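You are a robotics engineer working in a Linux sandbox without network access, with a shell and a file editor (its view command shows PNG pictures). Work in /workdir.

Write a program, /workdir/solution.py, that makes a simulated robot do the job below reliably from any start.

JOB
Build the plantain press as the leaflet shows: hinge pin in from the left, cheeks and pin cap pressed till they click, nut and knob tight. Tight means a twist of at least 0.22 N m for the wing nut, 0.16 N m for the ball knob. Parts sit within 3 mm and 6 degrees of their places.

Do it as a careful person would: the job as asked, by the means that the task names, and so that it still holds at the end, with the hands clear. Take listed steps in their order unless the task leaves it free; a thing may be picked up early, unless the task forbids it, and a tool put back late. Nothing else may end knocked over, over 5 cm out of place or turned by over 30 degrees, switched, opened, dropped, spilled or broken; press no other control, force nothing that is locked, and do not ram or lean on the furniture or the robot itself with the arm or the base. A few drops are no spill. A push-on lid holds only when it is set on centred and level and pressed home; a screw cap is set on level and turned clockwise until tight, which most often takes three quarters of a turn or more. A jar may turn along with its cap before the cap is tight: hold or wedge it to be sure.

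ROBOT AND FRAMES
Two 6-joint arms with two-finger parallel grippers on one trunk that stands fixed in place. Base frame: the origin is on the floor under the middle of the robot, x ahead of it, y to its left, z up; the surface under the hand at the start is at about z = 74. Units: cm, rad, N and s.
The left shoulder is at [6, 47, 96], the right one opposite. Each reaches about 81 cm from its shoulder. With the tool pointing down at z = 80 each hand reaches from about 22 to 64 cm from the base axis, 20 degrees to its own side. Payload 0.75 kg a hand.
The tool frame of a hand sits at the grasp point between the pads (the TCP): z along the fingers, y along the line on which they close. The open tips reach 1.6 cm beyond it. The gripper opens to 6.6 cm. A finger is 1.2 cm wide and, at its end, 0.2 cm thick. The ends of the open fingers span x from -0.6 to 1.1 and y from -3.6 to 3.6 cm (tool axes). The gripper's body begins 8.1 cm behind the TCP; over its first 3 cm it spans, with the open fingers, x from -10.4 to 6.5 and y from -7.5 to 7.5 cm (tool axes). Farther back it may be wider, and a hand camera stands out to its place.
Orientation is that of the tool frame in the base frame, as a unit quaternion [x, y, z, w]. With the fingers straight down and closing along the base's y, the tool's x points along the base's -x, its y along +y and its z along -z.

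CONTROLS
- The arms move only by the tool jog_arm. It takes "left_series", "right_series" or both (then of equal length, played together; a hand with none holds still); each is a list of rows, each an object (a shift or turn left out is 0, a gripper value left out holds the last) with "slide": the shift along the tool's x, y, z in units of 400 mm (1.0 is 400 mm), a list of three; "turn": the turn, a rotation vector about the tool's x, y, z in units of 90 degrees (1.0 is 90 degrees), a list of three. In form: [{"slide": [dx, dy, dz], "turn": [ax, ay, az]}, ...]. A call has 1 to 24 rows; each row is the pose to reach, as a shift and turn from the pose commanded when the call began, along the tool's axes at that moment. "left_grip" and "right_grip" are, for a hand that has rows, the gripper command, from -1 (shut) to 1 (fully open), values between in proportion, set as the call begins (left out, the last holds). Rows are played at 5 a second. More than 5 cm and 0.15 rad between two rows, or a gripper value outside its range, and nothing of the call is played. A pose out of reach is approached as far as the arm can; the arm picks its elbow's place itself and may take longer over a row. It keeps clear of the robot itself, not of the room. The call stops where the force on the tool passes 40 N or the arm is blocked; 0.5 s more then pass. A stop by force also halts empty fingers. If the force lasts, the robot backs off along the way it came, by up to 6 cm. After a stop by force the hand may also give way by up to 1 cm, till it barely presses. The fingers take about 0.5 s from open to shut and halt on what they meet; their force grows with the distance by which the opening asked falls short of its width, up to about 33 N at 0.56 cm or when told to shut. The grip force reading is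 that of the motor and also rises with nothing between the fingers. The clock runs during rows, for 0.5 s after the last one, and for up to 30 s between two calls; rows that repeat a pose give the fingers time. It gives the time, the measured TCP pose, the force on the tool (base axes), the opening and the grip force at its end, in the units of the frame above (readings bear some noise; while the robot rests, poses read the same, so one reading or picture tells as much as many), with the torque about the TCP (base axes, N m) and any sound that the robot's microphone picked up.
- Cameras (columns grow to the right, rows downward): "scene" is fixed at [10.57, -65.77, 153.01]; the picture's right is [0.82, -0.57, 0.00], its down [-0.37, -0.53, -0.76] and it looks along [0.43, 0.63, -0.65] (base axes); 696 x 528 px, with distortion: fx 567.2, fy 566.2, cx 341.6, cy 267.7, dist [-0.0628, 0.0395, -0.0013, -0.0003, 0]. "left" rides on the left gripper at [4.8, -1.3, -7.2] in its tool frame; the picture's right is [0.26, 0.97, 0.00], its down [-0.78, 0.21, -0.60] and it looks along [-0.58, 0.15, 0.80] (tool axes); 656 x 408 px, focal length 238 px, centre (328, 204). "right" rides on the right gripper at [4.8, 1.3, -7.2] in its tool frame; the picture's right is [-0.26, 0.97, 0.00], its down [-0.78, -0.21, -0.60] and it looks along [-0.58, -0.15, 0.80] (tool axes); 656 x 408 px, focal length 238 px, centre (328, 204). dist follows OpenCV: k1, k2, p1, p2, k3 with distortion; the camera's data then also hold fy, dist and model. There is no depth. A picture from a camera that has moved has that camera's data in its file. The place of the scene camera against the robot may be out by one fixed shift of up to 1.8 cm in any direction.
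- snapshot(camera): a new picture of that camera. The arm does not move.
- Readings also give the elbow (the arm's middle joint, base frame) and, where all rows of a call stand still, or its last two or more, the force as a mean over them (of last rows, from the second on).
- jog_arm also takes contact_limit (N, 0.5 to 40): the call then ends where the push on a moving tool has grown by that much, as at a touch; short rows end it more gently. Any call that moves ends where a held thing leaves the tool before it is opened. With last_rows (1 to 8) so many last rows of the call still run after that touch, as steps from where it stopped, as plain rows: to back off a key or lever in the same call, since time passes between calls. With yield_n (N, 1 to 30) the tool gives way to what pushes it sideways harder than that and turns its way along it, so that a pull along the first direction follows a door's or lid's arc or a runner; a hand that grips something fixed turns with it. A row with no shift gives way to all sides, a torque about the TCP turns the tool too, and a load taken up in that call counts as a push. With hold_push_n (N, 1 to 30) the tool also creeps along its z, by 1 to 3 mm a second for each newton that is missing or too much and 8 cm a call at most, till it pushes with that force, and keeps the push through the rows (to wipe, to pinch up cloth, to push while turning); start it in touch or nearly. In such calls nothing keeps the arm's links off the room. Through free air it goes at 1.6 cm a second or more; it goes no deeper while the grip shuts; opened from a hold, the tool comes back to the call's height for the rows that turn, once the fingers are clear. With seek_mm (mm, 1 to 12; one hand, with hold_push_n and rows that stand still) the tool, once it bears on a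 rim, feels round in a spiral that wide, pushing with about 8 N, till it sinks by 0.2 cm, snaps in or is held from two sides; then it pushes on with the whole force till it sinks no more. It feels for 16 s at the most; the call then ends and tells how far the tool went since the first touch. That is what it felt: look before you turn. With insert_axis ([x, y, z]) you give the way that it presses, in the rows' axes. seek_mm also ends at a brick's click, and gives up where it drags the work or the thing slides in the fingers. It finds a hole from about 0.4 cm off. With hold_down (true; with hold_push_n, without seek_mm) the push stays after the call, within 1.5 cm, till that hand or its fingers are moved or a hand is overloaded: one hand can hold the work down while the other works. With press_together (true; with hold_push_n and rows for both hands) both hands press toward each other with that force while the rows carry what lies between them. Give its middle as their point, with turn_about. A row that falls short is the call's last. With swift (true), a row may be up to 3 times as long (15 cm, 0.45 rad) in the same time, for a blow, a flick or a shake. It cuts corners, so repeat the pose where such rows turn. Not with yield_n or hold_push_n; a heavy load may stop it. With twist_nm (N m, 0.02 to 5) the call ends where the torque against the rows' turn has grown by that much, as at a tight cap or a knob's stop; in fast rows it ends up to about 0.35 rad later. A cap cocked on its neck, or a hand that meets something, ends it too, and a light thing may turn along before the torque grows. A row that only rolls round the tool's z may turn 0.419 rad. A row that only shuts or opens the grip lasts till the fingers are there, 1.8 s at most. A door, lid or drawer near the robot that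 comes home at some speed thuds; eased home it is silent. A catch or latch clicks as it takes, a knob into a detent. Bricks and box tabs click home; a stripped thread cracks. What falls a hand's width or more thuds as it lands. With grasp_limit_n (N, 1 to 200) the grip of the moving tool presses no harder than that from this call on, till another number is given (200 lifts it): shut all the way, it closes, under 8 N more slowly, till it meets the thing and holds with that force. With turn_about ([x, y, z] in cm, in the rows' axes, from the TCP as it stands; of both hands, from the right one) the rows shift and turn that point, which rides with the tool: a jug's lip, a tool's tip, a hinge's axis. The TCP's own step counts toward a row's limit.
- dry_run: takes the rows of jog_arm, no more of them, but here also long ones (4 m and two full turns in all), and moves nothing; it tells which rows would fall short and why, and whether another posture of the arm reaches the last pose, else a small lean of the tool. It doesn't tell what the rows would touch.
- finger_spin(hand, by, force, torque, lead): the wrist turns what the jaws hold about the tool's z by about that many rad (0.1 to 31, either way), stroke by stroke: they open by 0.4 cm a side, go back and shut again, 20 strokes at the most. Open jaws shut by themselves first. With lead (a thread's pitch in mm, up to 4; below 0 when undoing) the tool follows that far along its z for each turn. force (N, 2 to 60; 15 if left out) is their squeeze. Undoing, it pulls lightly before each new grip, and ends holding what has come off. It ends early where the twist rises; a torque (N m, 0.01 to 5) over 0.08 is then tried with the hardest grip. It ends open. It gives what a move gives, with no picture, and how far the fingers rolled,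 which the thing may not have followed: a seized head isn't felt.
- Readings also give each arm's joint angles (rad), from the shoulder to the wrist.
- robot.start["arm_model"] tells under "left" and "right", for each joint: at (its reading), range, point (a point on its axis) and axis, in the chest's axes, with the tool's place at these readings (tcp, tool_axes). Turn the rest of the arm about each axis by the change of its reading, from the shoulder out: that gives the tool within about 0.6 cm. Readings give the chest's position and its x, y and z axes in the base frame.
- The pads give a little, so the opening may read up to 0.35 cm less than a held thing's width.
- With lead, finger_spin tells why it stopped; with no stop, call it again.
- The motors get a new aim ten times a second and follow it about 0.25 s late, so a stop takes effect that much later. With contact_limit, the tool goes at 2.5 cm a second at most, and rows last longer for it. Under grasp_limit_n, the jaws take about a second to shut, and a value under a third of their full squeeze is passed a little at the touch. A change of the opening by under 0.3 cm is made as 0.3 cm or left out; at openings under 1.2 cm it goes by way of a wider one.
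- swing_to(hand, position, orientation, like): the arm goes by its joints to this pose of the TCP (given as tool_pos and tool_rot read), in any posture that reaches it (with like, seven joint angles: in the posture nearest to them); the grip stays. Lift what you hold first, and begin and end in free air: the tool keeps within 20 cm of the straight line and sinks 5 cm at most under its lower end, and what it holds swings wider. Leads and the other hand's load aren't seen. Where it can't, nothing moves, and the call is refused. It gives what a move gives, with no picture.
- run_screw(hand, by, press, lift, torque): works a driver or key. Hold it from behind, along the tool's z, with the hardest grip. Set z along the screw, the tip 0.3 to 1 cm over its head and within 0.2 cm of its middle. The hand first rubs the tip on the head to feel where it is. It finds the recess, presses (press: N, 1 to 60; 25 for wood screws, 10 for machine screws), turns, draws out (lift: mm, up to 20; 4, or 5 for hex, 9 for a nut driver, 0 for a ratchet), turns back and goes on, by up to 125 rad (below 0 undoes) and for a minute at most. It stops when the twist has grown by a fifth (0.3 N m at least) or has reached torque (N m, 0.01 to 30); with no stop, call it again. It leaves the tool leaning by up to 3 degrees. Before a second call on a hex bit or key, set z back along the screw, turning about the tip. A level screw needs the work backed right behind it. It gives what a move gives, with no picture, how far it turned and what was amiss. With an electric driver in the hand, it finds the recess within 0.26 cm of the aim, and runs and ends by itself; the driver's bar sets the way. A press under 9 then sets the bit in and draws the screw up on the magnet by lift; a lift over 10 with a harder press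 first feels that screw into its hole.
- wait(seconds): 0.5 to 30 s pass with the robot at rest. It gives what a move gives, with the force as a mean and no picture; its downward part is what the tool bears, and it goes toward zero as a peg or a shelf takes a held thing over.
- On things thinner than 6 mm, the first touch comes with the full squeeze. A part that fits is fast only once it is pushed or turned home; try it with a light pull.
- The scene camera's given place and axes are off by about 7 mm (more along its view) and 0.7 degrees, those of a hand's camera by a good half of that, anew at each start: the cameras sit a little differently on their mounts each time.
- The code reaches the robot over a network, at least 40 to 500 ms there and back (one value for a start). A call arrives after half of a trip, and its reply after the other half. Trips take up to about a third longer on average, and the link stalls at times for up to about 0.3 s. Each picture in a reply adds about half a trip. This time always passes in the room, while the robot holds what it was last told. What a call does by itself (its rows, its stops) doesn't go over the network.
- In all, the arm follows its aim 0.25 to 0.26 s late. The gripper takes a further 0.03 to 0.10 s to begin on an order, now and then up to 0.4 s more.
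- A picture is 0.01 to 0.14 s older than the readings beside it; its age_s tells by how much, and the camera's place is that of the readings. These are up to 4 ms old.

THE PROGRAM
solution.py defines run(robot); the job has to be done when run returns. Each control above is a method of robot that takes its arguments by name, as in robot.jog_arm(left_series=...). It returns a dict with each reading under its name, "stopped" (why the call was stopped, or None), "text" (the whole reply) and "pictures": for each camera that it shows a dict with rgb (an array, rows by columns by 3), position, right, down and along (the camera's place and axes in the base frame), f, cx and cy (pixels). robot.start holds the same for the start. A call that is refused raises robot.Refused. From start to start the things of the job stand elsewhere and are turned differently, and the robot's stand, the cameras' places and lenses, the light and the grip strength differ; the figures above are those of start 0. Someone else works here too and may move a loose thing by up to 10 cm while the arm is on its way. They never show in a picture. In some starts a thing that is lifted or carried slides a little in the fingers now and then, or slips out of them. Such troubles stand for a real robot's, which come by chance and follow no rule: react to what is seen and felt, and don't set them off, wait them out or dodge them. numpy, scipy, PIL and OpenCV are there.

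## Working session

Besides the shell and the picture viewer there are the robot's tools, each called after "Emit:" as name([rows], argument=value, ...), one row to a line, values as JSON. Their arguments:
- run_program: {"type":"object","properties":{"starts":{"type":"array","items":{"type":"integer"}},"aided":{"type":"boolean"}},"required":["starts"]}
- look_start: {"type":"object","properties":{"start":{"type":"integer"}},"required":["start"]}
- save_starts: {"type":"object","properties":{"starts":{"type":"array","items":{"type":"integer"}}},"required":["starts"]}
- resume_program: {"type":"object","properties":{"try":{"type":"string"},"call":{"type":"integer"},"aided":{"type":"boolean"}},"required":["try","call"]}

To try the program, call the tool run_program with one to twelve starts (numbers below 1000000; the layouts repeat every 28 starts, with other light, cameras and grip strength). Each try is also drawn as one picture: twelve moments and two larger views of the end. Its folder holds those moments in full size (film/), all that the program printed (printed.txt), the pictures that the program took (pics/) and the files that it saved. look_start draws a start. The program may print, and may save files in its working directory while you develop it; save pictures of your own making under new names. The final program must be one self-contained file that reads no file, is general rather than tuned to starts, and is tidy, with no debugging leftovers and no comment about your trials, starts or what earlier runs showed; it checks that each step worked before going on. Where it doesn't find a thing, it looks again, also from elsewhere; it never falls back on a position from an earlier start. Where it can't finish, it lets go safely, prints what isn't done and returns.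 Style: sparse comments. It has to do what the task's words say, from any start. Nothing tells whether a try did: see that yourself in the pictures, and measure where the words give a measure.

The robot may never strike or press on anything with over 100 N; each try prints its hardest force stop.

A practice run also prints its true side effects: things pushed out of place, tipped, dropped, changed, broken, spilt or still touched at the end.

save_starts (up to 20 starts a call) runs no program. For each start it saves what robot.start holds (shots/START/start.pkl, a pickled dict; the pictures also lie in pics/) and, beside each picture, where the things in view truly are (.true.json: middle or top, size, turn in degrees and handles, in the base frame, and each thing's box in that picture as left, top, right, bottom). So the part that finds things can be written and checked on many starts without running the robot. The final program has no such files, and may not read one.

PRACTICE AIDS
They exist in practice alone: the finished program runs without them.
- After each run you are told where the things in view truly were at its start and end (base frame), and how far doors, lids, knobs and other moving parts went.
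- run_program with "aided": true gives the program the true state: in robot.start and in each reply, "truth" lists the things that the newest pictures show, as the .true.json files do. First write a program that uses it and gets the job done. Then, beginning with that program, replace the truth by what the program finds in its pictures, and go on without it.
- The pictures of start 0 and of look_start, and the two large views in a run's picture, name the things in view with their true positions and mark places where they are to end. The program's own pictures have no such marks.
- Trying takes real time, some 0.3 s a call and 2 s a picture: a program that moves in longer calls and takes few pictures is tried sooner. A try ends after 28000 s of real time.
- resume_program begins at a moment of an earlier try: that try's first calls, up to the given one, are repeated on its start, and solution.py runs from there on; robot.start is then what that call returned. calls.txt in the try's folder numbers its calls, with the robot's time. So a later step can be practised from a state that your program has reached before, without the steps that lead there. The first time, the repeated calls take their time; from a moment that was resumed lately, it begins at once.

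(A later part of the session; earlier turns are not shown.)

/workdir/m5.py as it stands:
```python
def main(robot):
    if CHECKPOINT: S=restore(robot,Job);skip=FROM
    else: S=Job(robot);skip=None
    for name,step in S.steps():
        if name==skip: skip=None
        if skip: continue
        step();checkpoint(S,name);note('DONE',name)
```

```bash
cd /workdir && ls && wc -l src/*.py dbg.py m5.py && cat build.sh && cat src/g_job.py
```

```text
D.pkl
__pycache__
build.sh
cal.py
dbg.py
dev.py
fb.py
fd2.py
fd3.py
ff.pkl
ff.py
fitdims.py
fitdims2.py
fits.pkl
k2.py
k3.py
k4.py
k5.py
k6.py
kin.py
lay.py
m1.py
m2.py
m3.py
m4.py
m5.py
mont.py
pics
runs
shots
show.py
solution.py
src
st.py
start0
sup.py
t1.py
t2.py
t3.py
t4.py
t5.py
t6.py
t7.py
t8.py
tr.py
v
zoom.py
  120 src/a_geom.py
   75 src/b_models.py
  177 src/c_vision.py
  208 src/d_arm.py
  131 src/e_scene.py
   58 src/f_plan.py
  495 src/g_job.py
   60 dbg.py
    7 m5.py
 1331 total
#!/bin/bash
# usage: build.sh [main file [run checkpoint]]   (no argument: final program)
cd /workdir
if [ -n "$1" ]; then
  cat src/[a-y]_*.py dbg.py $1 > solution.py
  if [ -n "$2" ]; then python3 - "$2" "$3" <<'P'
import sys,glob,pickle,zlib,base64
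f=glob.glob(f'/workdir/runs/{sys.argv[1]}*/ck_{sys.argv[2]}.pkl')[-1];b=open(f,'rb').read()
open('/workdir/solution.py','a').write('\nCHECKPOINT = %r\n'%base64.b64encode(zlib.compress(b)).decode())
print(f.split('/')[-2],'call',pickle.loads(b)[0])
P
  else echo 'CHECKPOINT = None' >> solution.py; fi
else cat src/[a-y]_*.py | grep -v '^ *\(note\|checkpoint\)(' > solution.py; fi
python3 -m py_compile solution.py
[ -n "$4" ] && echo "FROM = '$4'" >> solution.py; true


def spins(axis, angles):
    return [turn(axis, a) for a in angles]


AS_IS, ROUND = [np.eye(4)], spins('z', range(-100, 101, 20))
SWIVELS = (0, 5, -5, 11, -11, 19, -19)
FOOT, PIN_END = (0, 0, 0), (0, -7.9, 0)
PITCH, SPIN_OPENING = 0.125, 5.6
LEVER_REST = shift(-10.2, 4.8, 2.45) @ turn('z', 90)
ON_LEVER = ('lever', 'punch', 'washer', 'nut', 'knob')
# Part: hand, point to pinch, width there, heading of the hand, turns that leave it alike, the way it goes in,
# how far from its seat it is let go, and the rims on that way: how far from the seat each is met, and by which point.
Handling = namedtuple('Handling', 'side point width yaw turns way short rims')
HANDLING = {
    'right cheek': Handling('left', (0, 0, 5.0), 1.4, 0, AS_IS, DOWNWARD, 0.2, [(1.5, FOOT)]),
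    'left cheek': Handling('left', (0, 0, 5.0), 1.4, 0, AS_IS, DOWNWARD, 0.2, [(1.5, FOOT)]),
    'cup': Handling('left', (0, 0, 1.5), 5.8, 0, ROUND, DOWNWARD, 0, [(0.6, FOOT)]),
    'stop': Handling('left', (0, 0, 2.9), 2.2, 0, ROUND, DOWNWARD, 0, [(1.3, FOOT)]),
    'punch': Handling('left', (0, 0, 3.75), 1.2, 0, spins('z', (0, -90)), DOWNWARD, 0, [(1.4, FOOT)]),
    'lever': Handling('left', (-0.3, 0, 0.8), 3.6, 0, AS_IS, DOWNWARD, 0, [(4.3, FOOT), (3.0, (7.5, 0, 0)), (1.8, FOOT)]),
    'pin': Handling('left', (0, 0.8, -0.1), 1.8, -90, spins('y', range(-30, 31, 10)), (0, -1, 0), 0.3,
                    [(7.9, PIN_END), (6.4, FOOT), (2.7, FOOT)]),
    'cap': Handling('right', (0, -0.9, 0.17), 2.0, 90, spins('y', range(-30, 31, 10)), (0, 1, 0), 0.4, [(1.1, FOOT)]),
    'washer': Handling('right', (0, 0, 0.25), 2.7, 0, ROUND, DOWNWARD, 0.7, [(2.0, FOOT)]),
    'nut': Handling('right', (0, 0, 0.85), 1.7, 90, spins('z', (0, 180)), DOWNWARD, 0.9, [(1.5, FOOT)]),
    'knob': Handling('right', (0, 0, 2.75), 3.7, 0, ROUND, DOWNWARD, 0.9, [(1.6, FOOT)]),
}
# Where to try next when a part misses its hole: along the camera's line of sight, and across it.
MISSES = [(0, 0), (0, 0), (0.14, 0), (-0.14, 0), (0, 0.12), (0, -0.12), (0.28, 0), (-0.28, 0)]
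VIEWPOINTS = [(50, 27, 100, 15, 5), (42, 14, 102, 10, 10), (54, 38, 100, 0, 10), (34, 24, 100, 30, -10)]


def footprint_gap(place, others):
    base = np.c_[outline(box(24, 12, (0.5, 0.6), 'green'), 13)[:, :2], np.full(13 * 12, 0.5)]
    return distance(carry(flat(*place), base), others)


class Job(Scene):
    def park(self, arm):
        s = 1 if arm is self.left else -1
        arm.move(raised(arm, arm.pose), hand(34, 38 * s, 98, -15 * s))

    def clear_way(self, arm):
        other = self.other(arm)
        if abs(other.pose[1, 3]) < 33 and not other.busy:
            self.park(other)

    def travel(self, arm, goal):
        if norm((goal - arm.pose)[:2, 3]) < 4 and angle(inv(goal) @ arm.pose) < 15:
            arm.move(goal)
        else:
            arm.move(raised(arm, arm.pose), raised(arm, goal), goal)

    def see(self, arm, holder, view=None, loose=()):
        pose = self.look(arm, holder, view, loose)
        if pose is None:
            raise Trouble(f'the {holder} is not to be seen')
        return pose

    def hunt(self, arm, holder):
        s = 1 if arm is self.left else -1
        for x, y, z, yaw, tilt in VIEWPOINTS:
            self.travel(arm, hand(x, s * y, z, -s * yaw, tilt))
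            if self.look(arm, holder) is not None:
                note(holder, self.state[self.slots(holder)])
                return
        raise Trouble(f'the {holder} is nowhere to be seen')

    def survey(self):
        for arm, s in ((self.right, -1), (self.left, 1)):
            arm.take_over()
            arm.move(hand(40, s * 30, 98, -s * 10, -5))
            self.calibrate(arm)
            arm.grip(FULL_OPENING, 1)
        self.hunt(self.right, 'lever board')
        self.park(self.right)
        self.hunt(self.left, 'press board')
        self.hunt(self.left, 'base')

    def next_drag(self, goal_x):
        """The next short shift of the base between the boards, toward where both hands reach it."""
        x, y, yaw = self.state[self.slots('base')]
        boards = sum((box(25, 24, (-9, 9), 'oak').at(self.pose(b)) for b in HOLDERS[1:]), Shape())
        dx = max(goal_x - x, -5.0)

        def cost(dy):
            gaps = [footprint_gap((x + s * dx, y + dy, yaw), boards) for s in (1, 1.7)]
            return sum(max(2.0 - g, 0) ** 2 for g in gaps) + 0.5 * abs(y + dy - 6) + 0.1 * dy ** 2

        return np.array([dx, min(np.linspace(-0.4, 0.4, 9) * dx, key=cost), 0])

    def draw_base_near(self):
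        """Hooks the shut fingers into the round recess and pulls."""
        arm, tip = self.left, np.array([0.6, 0, 1.55])

        def hook(place):
            lean = shift(*place) @ turn('x', -15)
            return within_reach(arm, [lean @ hand(0, 0, 0, 0, tilt) @ shift(*-tip) for tilt in range(-6, 42, 2)])

        def recess(height, x=0.0):
            return carry(base, [1, 0, height]) + [x, 0, 0]

        base = self.pose('base')
        goal_x = TRUNK_FRONT + 5.5 - carry(turn('z', heading(base)), SHAPES['base'].corners())[:, 0].min()
        arm.grip(0)
        self.travel(arm, pulled_in(arm, hook(recess(12))))
        for height in (5.5, 3.2, 1.3):
            base = self.see(arm, 'base')
            arm.move(hook(recess(height, -0.9)), pace=0.8, free=height > 3)
        for _ in range(30):
            base = self.see(arm, 'base')
            step = self.next_drag(goal_x)
            note('drag', dg(base)[[0, 1, 5]], step, carry(inv(base) @ arm.pose, tip))
            if step[0] > -1.0 or carry(inv(base) @ arm.pose, tip)[2] > 2.4:
                break
            along = step / norm(step)
            free, wall, end = (arm.joints(hook(recess(1.35) + s), arm.q) for s in (0.6 * along, 1.5 * along, 1.7 * along + step))
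            pull = along * min(17, 6.2 / norm(arm.forward(wall)[1][:3] @ (arm.leaning(wall, along) - arm.leaning(wall, 0 * along))))
            stroke = [(0, 0.4), (0, 0.8)] + [(s, 1) for s in np.linspace(0, 1, 15)] + [(1, 1), (1, 0.6), (0.9, 0.2)]
            arm.play([arm.leaning(free, 4 * DOWNWARD)] * 3
                     + [arm.leaning(wall + s * (end - wall), k * pull + DOWNWARD) for s, k in stroke])
            self.state[self.slots('base')[:2]] = (carry(arm.pose, tip) - 1.3 * along - base[:3, 0])[:2]
            self.unsure('base', 0.7, 2)
        arm.move(shift(x=0.6) @ arm.pose, shift(0.6, 0, 10) @ arm.pose, pace=1.5, free=False)
        if self.see(arm, 'base')[0, 3] > goal_x + 2:
            raise Trouble('the base has not come near')
        note('base', self.state[self.slots('base')])

    def seat_of(self, part):
        if part in HOSTS:
            host, point = HOSTS[part]
            return shift(*carry(self.sits[host][1], point))
        return shift(*PARTS[part][2])

    def place_of(self, part):
        return self.pose('base') @ self.seat_of(part)

    def best_turn(self, arm, part, pose, grip, width, turns):
        """The turn of a round or square part with which the hand comes at it most easily, and its strain."""
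        points, obstacles = gripper(arm, width), self.things([part])
        obstacles += box((0, TRUNK_FRONT), 60, (TABLE, TABLE + 9), 'black')
        near = carry(pose, [0, 0, 0])
        obstacles.solids = [s for s in obstacles.solids if (s[0] @ np.r_[near, 1]).max() < 16]
        return min(((strain(arm, pose @ T @ grip, points, obstacles), T) for T in turns), key=lambda t: t[0])

    def plan_grip(self, arm, part, pose, place):
        how, options = HANDLING[part], []
        for tilt in range(0 if how.way is DOWNWARD else 16, 45, 4):
            grip = grip_pose(how.point, how.yaw, tilt)
            first, T = self.best_turn(arm, part, pose, grip, min(how.width + 1.6, FULL_OPENING), how.turns)
            second, _ = self.best_turn(arm, part, place, grip, how.width + 0.8, ROUND if part == 'nut' else how.turns)
            options.append((first + second + (tilt / 30) ** 2, T @ grip, tilt, first, second))
        best = min(options, key=lambda t: t[0])
        note('grip', part, *best[2:])
        return best[1]

    def find(self, arm, part, view=None, least=0.3):
        """Looks at the part where it last sat."""
        holder, seat = self.sits[part]
        view = view or self.snap(arm)
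        riders = [p for p in self.load(holder) if p == part or part == 'lever' and p in ON_LEVER and part in self.home]
        under = self.see(arm, holder, view, riders)
        if part in self.home:
            near, far = spreads((0.06, 0.1, 0.01), (0.1, 0.1, 1.2)), spreads((0.15, 0.4, 0.01), (0.1, 0.1, 4))
        else:
            near, far = spreads((0.1, 0.1, 0.04), (0.4, 0.4, 1.5)), spreads(0.4, (3, 3, 6))
        pose, share = self.sight(arm, view, part, under @ seat, near)
        if share < 0.8:
            turns = spins('z', range(-90, 90, 20)) if (part, holder) == ('nut', 'base') else AS_IS
            others = [self.sight(arm, view, part, under @ seat @ T, far, 20) for T in turns]
            pose, share = max([(pose, share)] + [(T, s - 0.12) for T, s in others], key=lambda t: t[1])
        note('find', part, share, dg(inv(under @ shift(*PARTS[part][2 if holder == 'base' else 1])) @ pose))
        if share < least:
            raise Trouble(f'the {part} is not where it was')
        if share > 0.45:
            for p in riders:
                self.sits[p] = holder, inv(under) @ pose @ inv(seat) @ self.sits[p][1]
        return pose

    def check_hold(self, arm, view, swivels=SWIVELS):
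        """Measures where the part sits in the fingers. The pads square it up, but it may slide or swivel between them."""
        gripped, fits = shift(*-PINCH) @ arm.gripped, []
        slip = untwist(shift(*-PINCH) @ arm.in_hand @ inv(gripped)) * [1, 0, 1, 0, 1, 0]
        for swivel in swivels:
            held = turn('y', swivel) @ twist(slip) @ gripped
            give = moved_spread(spreads((0.1, 0.06, 0.1), (1, 1.8, 1)), held)
            pose, share = self.sight(arm, view, arm.held, arm.pose @ shift(*PINCH) @ held, give, 10)
            fits.append((share - 0.05 * (swivel != 0) - 0.002 * abs(swivel), pose))
            if fits[-1][0] > 0.92:
                break
        share, pose = max(fits, key=lambda t: t[0])
        note('hold', share, len(fits), arm.width, dg(shift(*-PINCH) @ inv(arm.pose) @ pose @ inv(gripped)))
        if share > 0.6:
            arm.in_hand = inv(arm.pose) @ pose

    def pick(self, arm, part, place):
        how = HANDLING[part]
        self.clear_way(arm)
        holder, seat = self.sits[part]
        pose = self.pose(holder) @ seat
        grip = self.plan_grip(arm, part, pose, place)
        top = SHAPES[part].corners()[:, 2].max() - how.point[2] + 1.0
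        arm.grip(min(how.width + 1.6, FULL_OPENING), 1)
        self.travel(arm, pulled_in(arm, shift(z=top + 4) @ pose @ grip))
        arm.move(pulled_in(arm, shift(z=top + 0.4) @ self.find(arm, part) @ grip), pace=1.2)
        pose = self.find(arm, part)
        arm.move(pulled_in(arm, shift(z=top) @ pose @ grip), pose @ grip, pace=0.8)
        arm.settle(pose @ grip, PINCH, DOWNWARD, 0.09)
        note('at grip', dg(inv(pose @ grip) @ arm.pose))
        arm.grip(0, 5)
        note('width', arm.width)
        if abs(arm.width - how.width + 0.1) > 0.45:
            arm.grip(min(how.width + 1.6, FULL_OPENING))
            raise Trouble(f'the fingers have missed the {part}')
        arm.held, arm.in_hand, arm.gripped = part, inv(arm.pose) @ pose, inv(grip)
        del self.sits[part]
        arm.move(shift(z=1.0) @ arm.pose, shift(z=2.5) @ arm.pose, pulled_in(arm, shift(z=6) @ arm.pose), pace=0.7, free=False)
        self.check_hold(arm, self.snap(arm))

    def aim_part(self, arm, turned, afresh=False, entered=False):
        """Looks at the held part and the base; returns the tool's pose that puts the part in its seat."""
        view = self.snap(arm)
        self.check_hold(arm, view, (0,) if entered else SWIVELS)
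        if arm.held == 'knob' or afresh and arm.held in HOSTS:
            self.find(arm, HOSTS[arm.held][0], view, 0)
        return self.see(arm, 'base', view) @ self.seat_of(arm.held) @ turned @ inv(arm.in_hand)

    def pass_lever(self):
        """The right hand lays the lever across the base, where the left one reaches it."""
        arm = self.right
        self.pick(arm, 'lever', self.pose('base') @ LEVER_REST)
        self.travel(arm, pulled_in(arm, shift(z=9) @ self.pose('base') @ LEVER_REST @ inv(arm.in_hand)))
        for height in (4.5, 1.0, -0.1):
            view = self.snap(arm)
            self.check_hold(arm, view)
            self.look(arm, 'base', view)
            arm.move(shift(z=height) @ self.pose('base') @ LEVER_REST @ inv(arm.in_hand), pace=0.7, free=height > 0)
        self.let_go(arm)

    def insert(self, arm, part):
        """Carries the held part over and feeds it in."""
        how = HANDLING[part]
        _, turned = self.best_turn(arm, part, self.place_of(part), inv(arm.in_hand), how.width + 0.8,
                                   ROUND if part == 'nut' else how.turns)
        way, upright = self.pose('base')[:3, :3] @ how.way, how.way is DOWNWARD

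        def back(distance):
            return shift(*-distance * way) @ aside @ goal

        def tip():
            return carry(arm.in_hand, point)

        def to_go():
            return (carry(goal, tip()) - carry(arm.pose, tip())) @ way

        goal, aside, first = self.place_of(part) @ turned @ inv(arm.in_hand), np.eye(4), how.rims[0][0]
        self.travel(arm, pulled_in(arm, shift(z=2) @ back(first + 2.5)))
        goal = self.aim_part(arm, turned, True)
        arm.move(back(first + 1.5), pace=0.8)
        goal = self.aim_part(arm, turned, True)
        for rim, point in how.rims:
            inside = rim < first
            for attempt, miss in enumerate(MISSES):
                depth = np.cross(way, np.cross((arm.pose @ arm.mount)[:3, 2], way))
                depth /= norm(depth)
                aside = shift(*miss[0] * depth + miss[1] * np.cross(way, depth))
                # Downward, the shoulder alone makes the last move, for joints that stick don't keep in step.
                slant = arm.swings(tip())[:, 1] if upright else way
                stroke, slant = np.eye(6)[1] / (slant @ way), slant / (slant @ way)
                arm.move(shift(*-0.25 * slant) @ back(rim + 0.05), pace=0.4, free=not (inside or attempt))
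                goal = self.aim_part(arm, turned, entered=inside)
                arm.settle(shift(*-0.25 * slant) @ back(rim), tip(), slant, 0.05 if upright else 0.08)
                note('over', rim, err(arm, goal, point))
                if upright:
                    arm.creep(stroke * (to_go() - rim + 0.45))
                else:
                    arm.move(back(rim - 0.5), pace=0.2, free=False)
                goal = self.aim_part(arm, turned, entered=inside)
                note('probe', err(arm, goal, point), arm.force)
                if to_go() > rim - 0.17:
                    arm.stir(tip(), carry(back(0), tip()), way, 2 + inside, 0.3)
                    goal = self.aim_part(arm, turned, entered=inside)
                    note('stir', err(arm, goal, point), arm.force)
                if to_go() < rim - 0.17:
                    break
                arm.move(shift(*-0.5 * way) @ arm.pose, pace=0.4, free=False)
                goal = self.aim_part(arm, turned, entered=inside)
            else:
                arm.move(back(first + 1.5), pace=0.5, free=False)
                raise Trouble(f'the {part} does not go in')
        arm.move(back(how.short - 0.1), pace=0.3, free=False)
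        goal = self.aim_part(arm, turned, entered=True)
        note('down', err(arm, goal, point), arm.force)

    def let_go(self, arm):
        part, pose = arm.held, arm.pose @ arm.in_hand
        arm.held, self.sits[part] = None, ('base', inv(self.pose('base')) @ pose)
        arm.grip(min(arm.width + 1.0, FULL_OPENING))
        if part == 'washer':
            self.sits[part] = 'base', self.seat_of(part)
        clear = carry(pose, SHAPES[part].corners())[:, 2].max() - carry(arm.pose, FINGERTIP)[2]
        arm.move(pulled_in(arm, shift(z=clear + 1.5) @ arm.pose), pace=0.8)
        self.find(arm, part)

    def seated(self, part):
        """Notes that a part is home; the punch and the lever have some play there."""
        seat, sits = self.seat_of(part), self.sits[part][1]
        if part in ON_LEVER:
            seat = shift(*sits[:2, 3], seat[2, 3]) @ turn('z', heading(sits))
        self.sits[part] = 'base', seat
        self.home.add(part)

    def mount(self, part):
        how = HANDLING[part]
        arm = getattr(self, how.side)
        if part == 'lever' and self.sits.get(part, ('base',))[0] != 'base':
            self.pass_lever()
        if arm.held != part:
            self.pick(arm, part, self.place_of(part))
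        checkpoint(self, 'got ' + part)
        self.insert(arm, part)
        if part == 'cap':
            self.squeeze(range(8, 24, 4))
        self.let_go(arm)
        miss = (self.sits[part][1] - self.seat_of(part))[:3, 3]
        if -miss @ how.way > how.short + 0.45 or norm(np.cross(miss, how.way)) > 0.45:
            raise Trouble(f'the {part} is not in its place')
        if part not in ('pin', 'cap', 'nut', 'knob'):
            self.seated(part)

    def press_cheek(self, part):
        arm = self.left
        arm.grip(0)
        top = self.see(arm, 'base') @ self.seat_of(part) @ shift(z=8.0)
        top = within_reach(arm, [top @ hand(0, 0, 0, 0, tilt) @ shift(*-FINGERTIP) for tilt in range(0, 40, 2)])
        arm.move(shift(z=0.5) @ top, pace=0.5)
        arm.settle(shift(z=0.5) @ top, FINGERTIP, DOWNWARD, 0.1)
        arm.move(top, pace=0.2, free=False)
        q = arm.q
        for force in range(16, 70, 8):
            if 'snap' in arm.heard or arm.play([arm.leaning(q, k * force * DOWNWARD) for k in (0.8, 0.9, 1, 1)]):
                break
            note('press', force, arm.force, dg(inv(top) @ arm.pose))
        arm.move(shift(z=2) @ top, pace=1.0)
        if 'snap' not in arm.heard:
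            raise Trouble(f'the {part} has not clicked')

    def touch(self, arm, point, yaw, gap):
        """Brings the front corner of the shut fingers level to a point of the base; the part may stand out by gap."""
        def pose(distance):
            return base @ shift(*point) @ turn('z', yaw) @ hand(-distance, 0, -0.1, 0, 45) @ shift(*-FRONT_CORNER)

        base = self.pose('base')
        way = base[:3, :3] @ turn('z', yaw)[:3, 0]
        arm.grip(0)
        arm.move(shift(z=3) @ pose(gap + 1.6), pose(gap + 0.8), pace=1.2)
        base = self.see(arm, 'base')
        arm.settle(pose(gap + 0.35), FRONT_CORNER, way, 0.1)
        arm.move(pose(0), pace=0.25, free=False)
        arm.play([arm.leaning(arm.q, force * way) for force in (2, 4, 5, 5, 3, 2)])
        corner = carry(inv(self.see(arm, 'base')) @ arm.pose, FRONT_CORNER)
        note('touch', arm.force, corner)

    def squeeze(self, forces):
        """The hands push toward each other along the hinge, in pulses, until the cap clicks."""
        way = self.pose('base')[:3, 1]
        sides = [(self.left, self.left.q, -way), (self.right, self.right.q, way)]
        for force in forces:
            if 'snap' in self.right.heard:
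                break
            pulse = np.maximum(force - np.array([30, 20, 10, 0, 0, 10, 20, 30, 40]), 2)
            poses = {arm: [arm.forward(arm.leaning(q, f * w))[0] for f in pulse] for arm, q, w in sides}
            reply = self.robot.jog_arm(**{arm.side + '_series': arm.rows(rows) for arm, rows in poses.items()})
            if any([arm.after(reply, rows[-1]) for arm, rows in poses.items()]):
                break
            note('squeeze', force, *[carry(inv(self.pose('base')) @ a.pose, FINGERTIP) for a, q, _ in sides])

    def hold_pin(self):
        self.touch(self.left, (8.5, 4.5, 7.0), -90, 0.5)
        self.left.busy = True
        self.seated('pin')

    def press_cap(self):
        """One hand bears on the pin's head, the other on the cap."""
        arms = [(self.left, 1)]
        if 'snap' not in self.right.heard:
            self.touch(self.right, (8.5, -5.55, 7.0), 90, 0.3)
            self.squeeze(range(18, 44, 4))
            arms.append((self.right, -1))
        for arm, s in arms:
            away = s * self.pose('base')[:3, 1]
            arm.move(shift(*1.5 * away) @ arm.pose, shift(*2 * away) @ shift(z=4) @ arm.pose, pace=1.0, free=False)
        self.left.busy = False
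        if 'snap' not in self.right.heard:
            raise Trouble('the cap has not clicked')
        self.seated('cap')

    def screw_down(self, part, torque):
        """Spins a part that sits on its stud, half a turn to each grip, and tightens it to this torque."""
        arm, how = self.left, HANDLING[part]
        self.clear_way(arm)
        grip = shift(z=how.point[2] - 0.1) @ hand(0, 0, 0, how.yaw) @ shift(z=-PINCH[2])
        pose = self.pose('base') @ self.sits[part][1]
        grip = self.best_turn(arm, part, pose, grip, SPIN_OPENING, how.turns)[1] @ grip
        arm.grip(SPIN_OPENING, 1)
        self.travel(arm, shift(z=8) @ pose @ grip)
        for height in (3.5, 0):
            pose, sits = self.find(arm, part), self.sits[part][1]
            above = max((sits - self.seat_of(part))[2, 3], 0)
            seat = pose @ inv(sits) @ shift(*sits[:3, 3] + above * DOWNWARD) @ turn('z', heading(sits))
            arm.move(shift(z=above + height) @ seat @ grip, pace=0.8)
        arm.settle(shift(z=above) @ seat @ grip, (0, 0, PINCH[2]), DOWNWARD, 0.09)
        note('above', above, dg(inv(seat @ grip) @ arm.pose))
        lowest = arm.joints(seat @ grip, arm.q)
        rise = arm.joints(shift(z=1) @ seat @ grip, lowest) - lowest
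        lead, turned, drags, step, excess = 0.6 * np.eye(6)[1] * arm.slack[1, 1], 0, [0.1], 60, 0

        def roll(degrees, wait, **options):
            wanted = lowest + rise * max(above - PITCH * turned / 360, 0)
            arm.roll(np.r_[(wanted + arm.slack[:, 0] + lead)[:5], arm.q[5]], degrees, wait, **options)
            return wanted - arm.q

        arm.grip(0)
        while turned < 360 * (above / PITCH + 3) and excess < torque:
            if arm.q[5] < (-1.4 if step == 60 else -2.6):
                lead = np.clip(lead + 0.6 * roll(-180, 2, **arm.opening(SPIN_OPENING)), -arm.slack[:, 1], arm.slack[:, 1])
                note('back', turned, (arm.pose - seat @ grip)[2, 3] - max(above - PITCH * turned / 360, 0), carry(inv(seat) @ arm.pose, (0, 0, 1.2))[:2], np.array(drags[-3:]))
                roll(0, 3, **arm.opening(0))
            before = arm.q[5]
            roll(step, 1, twist_nm=0.15)
            turned += np.degrees(before - arm.q[5])
            excess = arm.moment[2] - np.median(drags)
            if excess > 0.1:
                note('tighten', turned, step, arm.moment[2], excess, arm.width, np.degrees(arm.q[5]))
                step = np.clip(70 * (torque - excess), 5, 15)
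            else:
                step = min(2 * step, 60)
                drags.append(arm.moment[2])
        checkpoint(self, 'spun ' + part)
        arm.play([arm.q + arm.slack[:, 0]] * 2)
        self.sits[part] = 'base', self.seat_of(part) @ turn('z', heading(inv(self.pose('base')) @ arm.pose @ inv(grip)))
        arm.grip(SPIN_OPENING)
        arm.move(shift(z=4.5) @ arm.pose, pace=1.2)
        self.find_lever()
        self.find(arm, part)
        if excess < torque or (self.sits[part][1] - self.seat_of(part))[2, 3] > 0.25:
            raise Trouble(f'the {part} is not tight')
        self.seated(part)

    def find_lever(self):
        """Looks along the lever from over its free end; returns how far that end is off the middle."""
        arm = self.left
        self.travel(arm, self.pose('base') @ hand(-9, 0, 19, 0, 0))
        self.find(arm, 'lever')
        return (self.seat_of('knob') - shift(*PARTS['knob'][2]))[1, 3]

    def straighten_lever(self):
        """Tightening swings the lever aside within its play; fingers that shut about the knob's place bring it back."""
        arm = self.left
        grip = shift(*PARTS['knob'][2]) @ hand(0, 0, 2.7) @ shift(*-PINCH)
        arm.grip(FULL_OPENING, 1)
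        for _ in range(4):
            aside = self.find_lever()
            note('aside', aside)
            if abs(aside) < 0.15:
                return
            arm.move(shift(z=3) @ self.pose('base') @ grip, pace=1.2)
            goal = self.see(arm, 'base', None, ON_LEVER) @ grip
            arm.move(goal, pace=0.8)
            arm.settle(goal, PINCH, DOWNWARD, 0.05)
            arm.grip(3.4, 5)
            arm.grip(FULL_OPENING)
            arm.move(shift(z=4) @ goal, pace=1.2)
            back = shift(8.5) @ turn('z', np.degrees(aside / 19.3)) @ shift(-8.5)
            self.sits.update({part: ('base', back @ self.sits[part][1]) for part in ON_LEVER})
        raise Trouble('the lever stays askew')

    def steps(self):
        yield 'survey', self.survey
        yield 'base', self.draw_base_near
        for part in PARTS:
            self.left.heard = self.right.heard = ''
            yield part, lambda: self.mount(part)
            if 'cheek' in part:
                yield part + ' pressed', lambda: self.press_cheek(part)
            elif part == 'pin':
                yield 'pin home', self.hold_pin
            elif part == 'cap':
                yield 'cap pressed', self.press_cap
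            elif part in ('nut', 'knob'):
                yield part + ' tight', lambda: self.screw_down(part, 0.36 if part == 'nut' else 0.28)
        yield 'lever straight', self.straighten_lever
        yield 'hands clear', lambda: (self.park(self.left), self.park(self.right))
```

```bash
cd /workdir && cat src/d_arm.py && cat dbg.py m5.py
```

```text
class Trouble(Exception):
    pass


DOWN = turn('y', 180)
JOINTS = [0, 1, 3, 4, 5, 6]
FINE_JOINTS = [1, 3, 4]
STIFFNESS = np.array([70, 265, 227, 35, 58, 25.0])
FULL_OPENING = 6.6


def hand(x, y, z, yaw=0.0, tilt=0.0):
    """Tool pose with the fingers down, leaning by tilt toward the heading yaw, where its camera looks."""
    return shift(x, y, z) @ turn('z', yaw) @ turn('y', -tilt) @ DOWN


class Arm:
    """Moves in true poses: it makes up for the joints' offsets (fix) and for their friction (slack)."""

    def __init__(self, robot, side):
        self.robot, self.side = robot, side
        model, chest = robot.start['arm_model'][side], np.array(robot.start['chest position'])
        self.zero, self.limits = np.array(model['at'])[JOINTS], np.array(model['range'])[JOINTS]
        self.points = np.array(model['point'])[JOINTS] + chest
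        self.axes = np.array(model['axis'])[JOINTS]
        self.axes /= norm(self.axes, axis=1)[:, None]
        self.tool = frame(*np.array(model['tool_axes']), model['tcp'] + chest)
        self.fix = np.zeros(9)
        self.slack = np.c_[[0, -18, -8, 0, 0, 0], [5.5, 13, 7, 2, 2.5, 5]] * 1e-3
        self.doubt = np.array([np.diag([3e-3 + 0.3 * abs(sag), 0.2 * band]) ** 2 for sag, band in self.slack])
        self.held, self.in_hand, self.busy, self.heard = None, None, False, ''
        self.read(robot.start)
        self.aim = self.forward(self.q)[0]
        picture = robot.start['pictures'][side]
        self.mount = inv(self.aim) @ View(picture, None).pose
        self.grey = table_tone(picture['rgb'])

    def forward(self, q):
        T, axes, points = np.eye(4), [], []
        for axis, point, change in zip(self.axes, self.points, q - self.zero):
            axes.append(T[:3, :3] @ axis)
            points.append(carry(T, point))
            T = T @ shift(*point) @ twist(np.r_[0, 0, 0, axis * change]) @ shift(*-point)
        T = T @ self.tool
        return T, np.c_[np.cross(axes, T[:3, 3] - points), axes].T

    def backward(self, goal, q):
        scale = np.r_[1, 1, 1, 20, 20, 20]
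        for _ in range(25):
            T, jacobian = self.forward(q)
            error, jacobian = scale * np.r_[goal[:3, 3] - T[:3, 3], untwist(goal @ inv(T))[3:]], scale[:, None] * jacobian
            if norm(error) < 1e-3:
                break
            step = np.linalg.solve(jacobian.T @ jacobian + 0.02 * np.eye(6), jacobian.T @ error)
            q = q + step / max(1, abs(step).max() / 0.3)
        return q

    def joints(self, goal, near):
        return self.backward(shift(*-self.fix[6:]) @ goal, near + self.fix[:6]) - self.fix[:6]

    def true_pose(self, q, fix):
        return shift(*fix[6:]) @ self.forward(q + fix[:6])[0]

    @property
    def pose(self):
        return self.true_pose(self.q, self.fix)

    def stretch(self, goal):
        """Distance from the shoulder to the wrist; the straight arm has 60.6."""
        return norm(carry(goal, [0, 0, -20]) - self.points[1] - self.fix[6:])

    def read(self, reply):
        key = self.side + '_'
        T = shift(*reply[key + 'tool_pos'])
        T[:3, :3] = Rotation.from_quat(reply[key + 'tool_rot']).as_matrix()
        self.q = self.backward(T, np.array(reply[key + 'joint angles'])[JOINTS])
        self.width = reply[key + 'width']
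        self.force = np.array(reply.get(key + 'mean force', reply[key + 'ft_force']))
        self.moment = np.array(reply[key + 'moment'])
        self.heard += ' '.join(line for line in reply['text'].splitlines() if line.startswith('heard'))

    def rows(self, poses):
        rows = [untwist(inv(self.aim) @ T) for T in poses]
        return [{'slide': (v[:3] / 40).tolist(), 'turn': (v[3:] / (np.pi / 2)).tolist()} for v in rows]

    def poses(self, aims):
        poses = [self.aim]
        for q in aims:
            last, T = poses[-1], self.forward(q)[0]
            step = untwist(inv(last) @ T)
            count = int(max(norm(step[:3]) / 4.5, norm(step[3:]) / 0.14)) + 1
            poses += [between(last, T, s / count) for s in range(1, count + 1)]
        return np.array(poses[1:])

    def after(self, reply, aim):
        self.read(reply)
        self.aim = aim
        if reply['stopped']:
            self.take_over()
        if self.held and self.width < 0.4:
            part, self.held = self.held, None
            raise Trouble(f'the {part} has left the fingers')
        return reply['stopped']

    def take_over(self):
        """Makes the commanded pose a known one; rows count from it."""
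        q = self.q + self.slack[:, 0]
        self.aim = self.forward(q)[0]
        self.read(self.robot.swing_to(hand=self.side, position=self.aim[:3, 3].tolist(), like=np.insert(q, 2, 0).tolist(),
                                      orientation=Rotation.from_matrix(self.aim[:3, :3]).as_quat().tolist()))

    def play(self, aims, **options):
        """Sends joint aims, at most 24 to a call. Returns why they were stopped, or None."""
        poses = self.poses(aims)
        for part in np.array_split(poses, -(-len(poses) // 24)):
            stopped = self.after(self.robot.jog_arm(**{self.side + '_series': self.rows(part)}, **options), part[-1])
            if stopped:
                return stopped

    def path(self, goals, pace):
        """Joint aims along straight lines, each ahead of its joint by the friction; also the last joints."""
        start, q, way, aims = self.pose, self.q, np.zeros(6), []
        for goal in goals:
            move = untwist(inv(start) @ goal)
            count = int(max(norm(move[:3]) / pace, norm(move[3:]) / 0.08, 0) * 1.25) + 1
            for s in np.arange(1, count + 1) / count:
                q, last = self.joints(between(start, goal, s - 0.25 * np.sin(2 * np.pi * s) / (2 * np.pi)), q), q
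                way = np.clip(way + (q - last) / 1.5e-3, -1, 1)
                aims.append(q + self.slack[:, 0] + way * self.slack[:, 1])
            start = goal
        if norm(self.true_pose(q, self.fix)[:3, 3] - start[:3, 3]) > 0.5:
            raise Trouble(f'the {self.side} hand cannot reach {start[:3, 3].round()}')
        return aims, q, way

    def learn(self, q, way, travel, noise):
        """Updates each joint's sag and friction from how far it fell short of q."""
        self.doubt[:, 0, 0] += (2e-4 + min(travel, 0.7) * np.array([1, 5, 3, 2, 2, 1]) * 1e-3) ** 2
        self.doubt[:, 1, 1] += (0.02 * self.slack[:, 1]) ** 2
        for j in np.flatnonzero(abs(way) == 1):
            h = np.array([1, way[j]])
            gain = self.doubt[j] @ h / (h @ self.doubt[j] @ h + noise ** 2)
            self.slack[j] += gain * np.clip(q[j] - self.q[j], -0.015, 0.015)
            self.doubt[j] -= np.outer(gain, h @ self.doubt[j])

    def move(self, *goals, pace=2.5, free=True, **options):
        aims, q, way = self.path(goals, pace)
        travel = abs(q - self.q).max()
        rest = q + self.slack[:, 0] + 0.3 * way * self.slack[:, 1]
        stopped = self.play(aims + [aims[-1], rest], **options)
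        if free and not stopped:
            self.learn(q, way, travel, 2.5e-3 if pace < 1.3 else 5e-3)
        return stopped

    def swings(self, point):
        """How a point of the tool moves with each joint."""
        T, jacobian = self.forward(self.q + self.fix[:6])
        return jacobian[:3] + np.cross(jacobian[3:].T, T[:3, :3] @ point).T

    def fine_step(self, point, step):
        """Turns of the shoulder and the wrist that shift this point of the tool; the other joints stay stuck."""
        jacobian, change = self.swings(point)[:, FINE_JOINTS], np.zeros(6)
        change[FINE_JOINTS] = np.linalg.solve(jacobian.T @ jacobian + 4 * np.eye(3), jacobian.T @ step)
        return change

    def creep(self, change):
        lead, still = np.where(abs(change) > 8e-4, np.sign(change), 0) * self.slack[:, 1], self.q + self.slack[:, 0]
        count = 2 + int(abs(change).max() / 6e-3)
        aims = [still + lead + change * s / count for s in range(1, count + 1)]
        return self.play(aims + [aims[-1], aims[-1] - 0.7 * lead])

    def settle(self, goal, point, way, within):
        """Brings a point of the tool to its place, most exactly across the direction way."""
        place = carry(goal, point)
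        for _ in range(6):
            miss = place - carry(self.pose, point)
            if norm(miss) > 0.35 or angle(inv(goal) @ self.pose) > 1.0:
                self.move(goal, pace=0.5)
            elif norm(miss - 0.7 * (miss @ way) * way / (way @ way)) > within:
                self.creep(self.fine_step(point, miss))
            else:
                break

    def leaning(self, q, force):
        """Joint aims that press with this force (base axes) on what holds the tool at q."""
        push = self.forward(q)[1][:3].T @ force / 100 / STIFFNESS
        return q + self.slack[:, 0] + push

    def stir(self, point, place, way, force, radius):
        """Presses lightly along way while a point of the tool circles about a place."""
        across = np.linalg.svd(way[None])[2][1:]
        off = across.T @ across @ (place - carry(self.pose, point))
        start = self.leaning(self.q, force * way)
        start += np.clip((start - self.q - self.slack[:, 0]) / 2e-3, -1, 1) * self.slack[:, 1]
        circles = [radius * (0.3 + 0.7 * s) * np.array([np.cos(19 * s), np.sin(19 * s)]) for s in np.linspace(0, 1, 21)]
        return self.play([start + self.fine_step(point, off + c @ across) for c in circles] + [start, start])

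    def opening(self, width):
        return {self.side + '_grip': float(np.clip(2 * width / FULL_OPENING - 1, -1, 1))}

    def grip(self, width, rows=4):
        return self.play([self.q + self.slack[:, 0]] * rows, **self.opening(width))

    def roll(self, q, degrees, wait, **options):
        """Holds the joint aims q for some rows, then turns the hand clockwise."""
        start, count = self.forward(q)[0], int(abs(degrees) / 23) + 1
        poses = [start] * wait + [start @ turn('z', degrees * s / count) for s in range(1, count + 1)]
        return self.after(self.robot.jog_arm(**{self.side + '_series': self.rows(poses)}, **options), poses[-1])

# ---- development hooks ----
import pickle, time, traceback, base64, zlib
np.set_printoptions(precision=2, suppress=True, linewidth=170)
FITS, CLOCK, NSNAP, LOG = [], [0, 0], [0], []
_fit, _snap, _play = View.fit, Scene.snap, Arm.play
def fit_(self, shape, prior, spread, others, reach, start=None, step=4):
    r = _fit(self, shape, prior, spread, others, reach, start, step)
    if shape.solids[0][3] != 'finger':
        self.fits.append((shape.solids, prior, spread, others.solids, reach, r[0], r[1]))
        self.fits[:] = self.fits[-6:]
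    return r
def snap_(self, arm):
    v = _snap(self, arm); v.fits = []
    FITS.append(dict(call=CLOCK[0], side=arm.side, rgb=v.rgb, grey=v.grey, fits=v.fits, mount=arm.mount, width=arm.width, pose=arm.pose, held=arm.held, in_hand=arm.in_hand, sits=dict(self.sits), state=self.state.copy(), q=arm.q))
    return v
def play_(self, aims, **o):
    q = self.q.copy(); r = _play(self, aims, **o)
    LOG.append(dict(side=self.side, call=CLOCK[0], clock=CLOCK[1], q0=q, aims=np.array(aims), q=self.q.copy(), held=self.held, o=o, stopped=r, raw={k:v for k,v in self.robot.last.items() if k.startswith(self.side)}, force=self.force, moment=self.moment, J=self.forward(self.q)[1], slack=self.slack.copy()))
    return r
View.fit, Scene.snap, Arm.play = fit_, snap_, play_
QUIET = ['hold', 'calibrate', 'look', 'back', 'at grip', 'width', 'drag', 'press', 'down', 'over', 'checkpoint', 'grip', 'probe', 'find', 'above', 'squeeze', 'stir', 'tighten', 'touch', 'search', 'DONE', 'aside', 'base', 'lever board', 'press board']
SHOWN = []
def note(*a):
    line = ' '.join([f'[{CLOCK[0]} {CLOCK[1]:.0f}s v{len(FITS)-1}]'] + [str(round(float(x), 2) if isinstance(x, (float, np.floating)) else x) for x in a])
    open('notes.txt', 'a').write(line + '\n')
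    if not (a and isinstance(a[0], str) and a[0] in QUIET): print(line, flush=True)
def dg(T):
    if T is None: return None
    v = untwist(T); return np.r_[v[:3], np.degrees(v[3:])]
def err(arm, goal, point):
    return dg(inv(goal @ arm.in_hand @ shift(*point)) @ arm.pose @ arm.in_hand @ shift(*point))
class Spy:
    def __init__(s, r): s.r = r; s.start = r.start; s.Refused = r.Refused; s.last = r.start
    def __getattr__(s, n):
        def f(**k):
            out = getattr(s.r, n)(**k); CLOCK[0] += 1; CLOCK[1] = out.get('clock', CLOCK[1])
            if 'clock' in out: s.last = out
            extra = [l for l in out['text'].split('\n') if l and not l.startswith(('clock', 'left_', 'right_', 'chest', 'left joints', 'right joints', 'taken', 'stops so far'))]
            if extra: note('DONE' if 'snap' in extra[0] else '', 'ROBOT', n, [l.replace('; the commanded pose is now the measured one','')[:230] for l in extra])
            return out
        return f
def checkpoint(S, name):
    d = {k: v for k, v in S.__dict__.items() if k not in ('robot', 'left', 'right')}
    arms = [{k: v for k, v in a.__dict__.items() if k != 'robot'} for a in (S.left, S.right)]
    pickle.dump((CLOCK[0], d, arms), open(f'ck_{name.replace(" ", "_")}.pkl', 'wb')); note('checkpoint', name)
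def restore(robot, cls):
    CLOCK[0], d, arms = pickle.loads(zlib.decompress(base64.b64decode(CHECKPOINT)))
    S = cls.__new__(cls); S.__dict__.update(d); S.robot = robot
    S.left, S.right = Arm.__new__(Arm), Arm.__new__(Arm)
    for a, d in zip((S.left, S.right), arms): a.__dict__.update(d); a.robot = robot
    S.left.fix, S.right.fix = S.state[:9], S.state[9:18]
    return S
def dump():
    for f in FITS: f['rgb'] = cv2.imencode('.png', f['rgb'])[1] if f['rgb'].ndim == 3 else f['rgb']
    pickle.dump(FITS, open('fits.pkl', 'wb')); pickle.dump(LOG, open('log.pkl', 'wb'))
def run(robot):
    try: main(Spy(robot))
    except Exception: note('FAIL', *[l.strip() for l in traceback.format_exc().splitlines() if l.strip()[0] not in '~^'][-7:])
    finally: dump()
def main(robot):
    if CHECKPOINT: S=restore(robot,Job);skip=FROM
    else: S=Job(robot);skip=None
    for name,step in S.steps():
        if name==skip: skip=None
        if skip: continue
        step();checkpoint(S,name);note('DONE',name)
```

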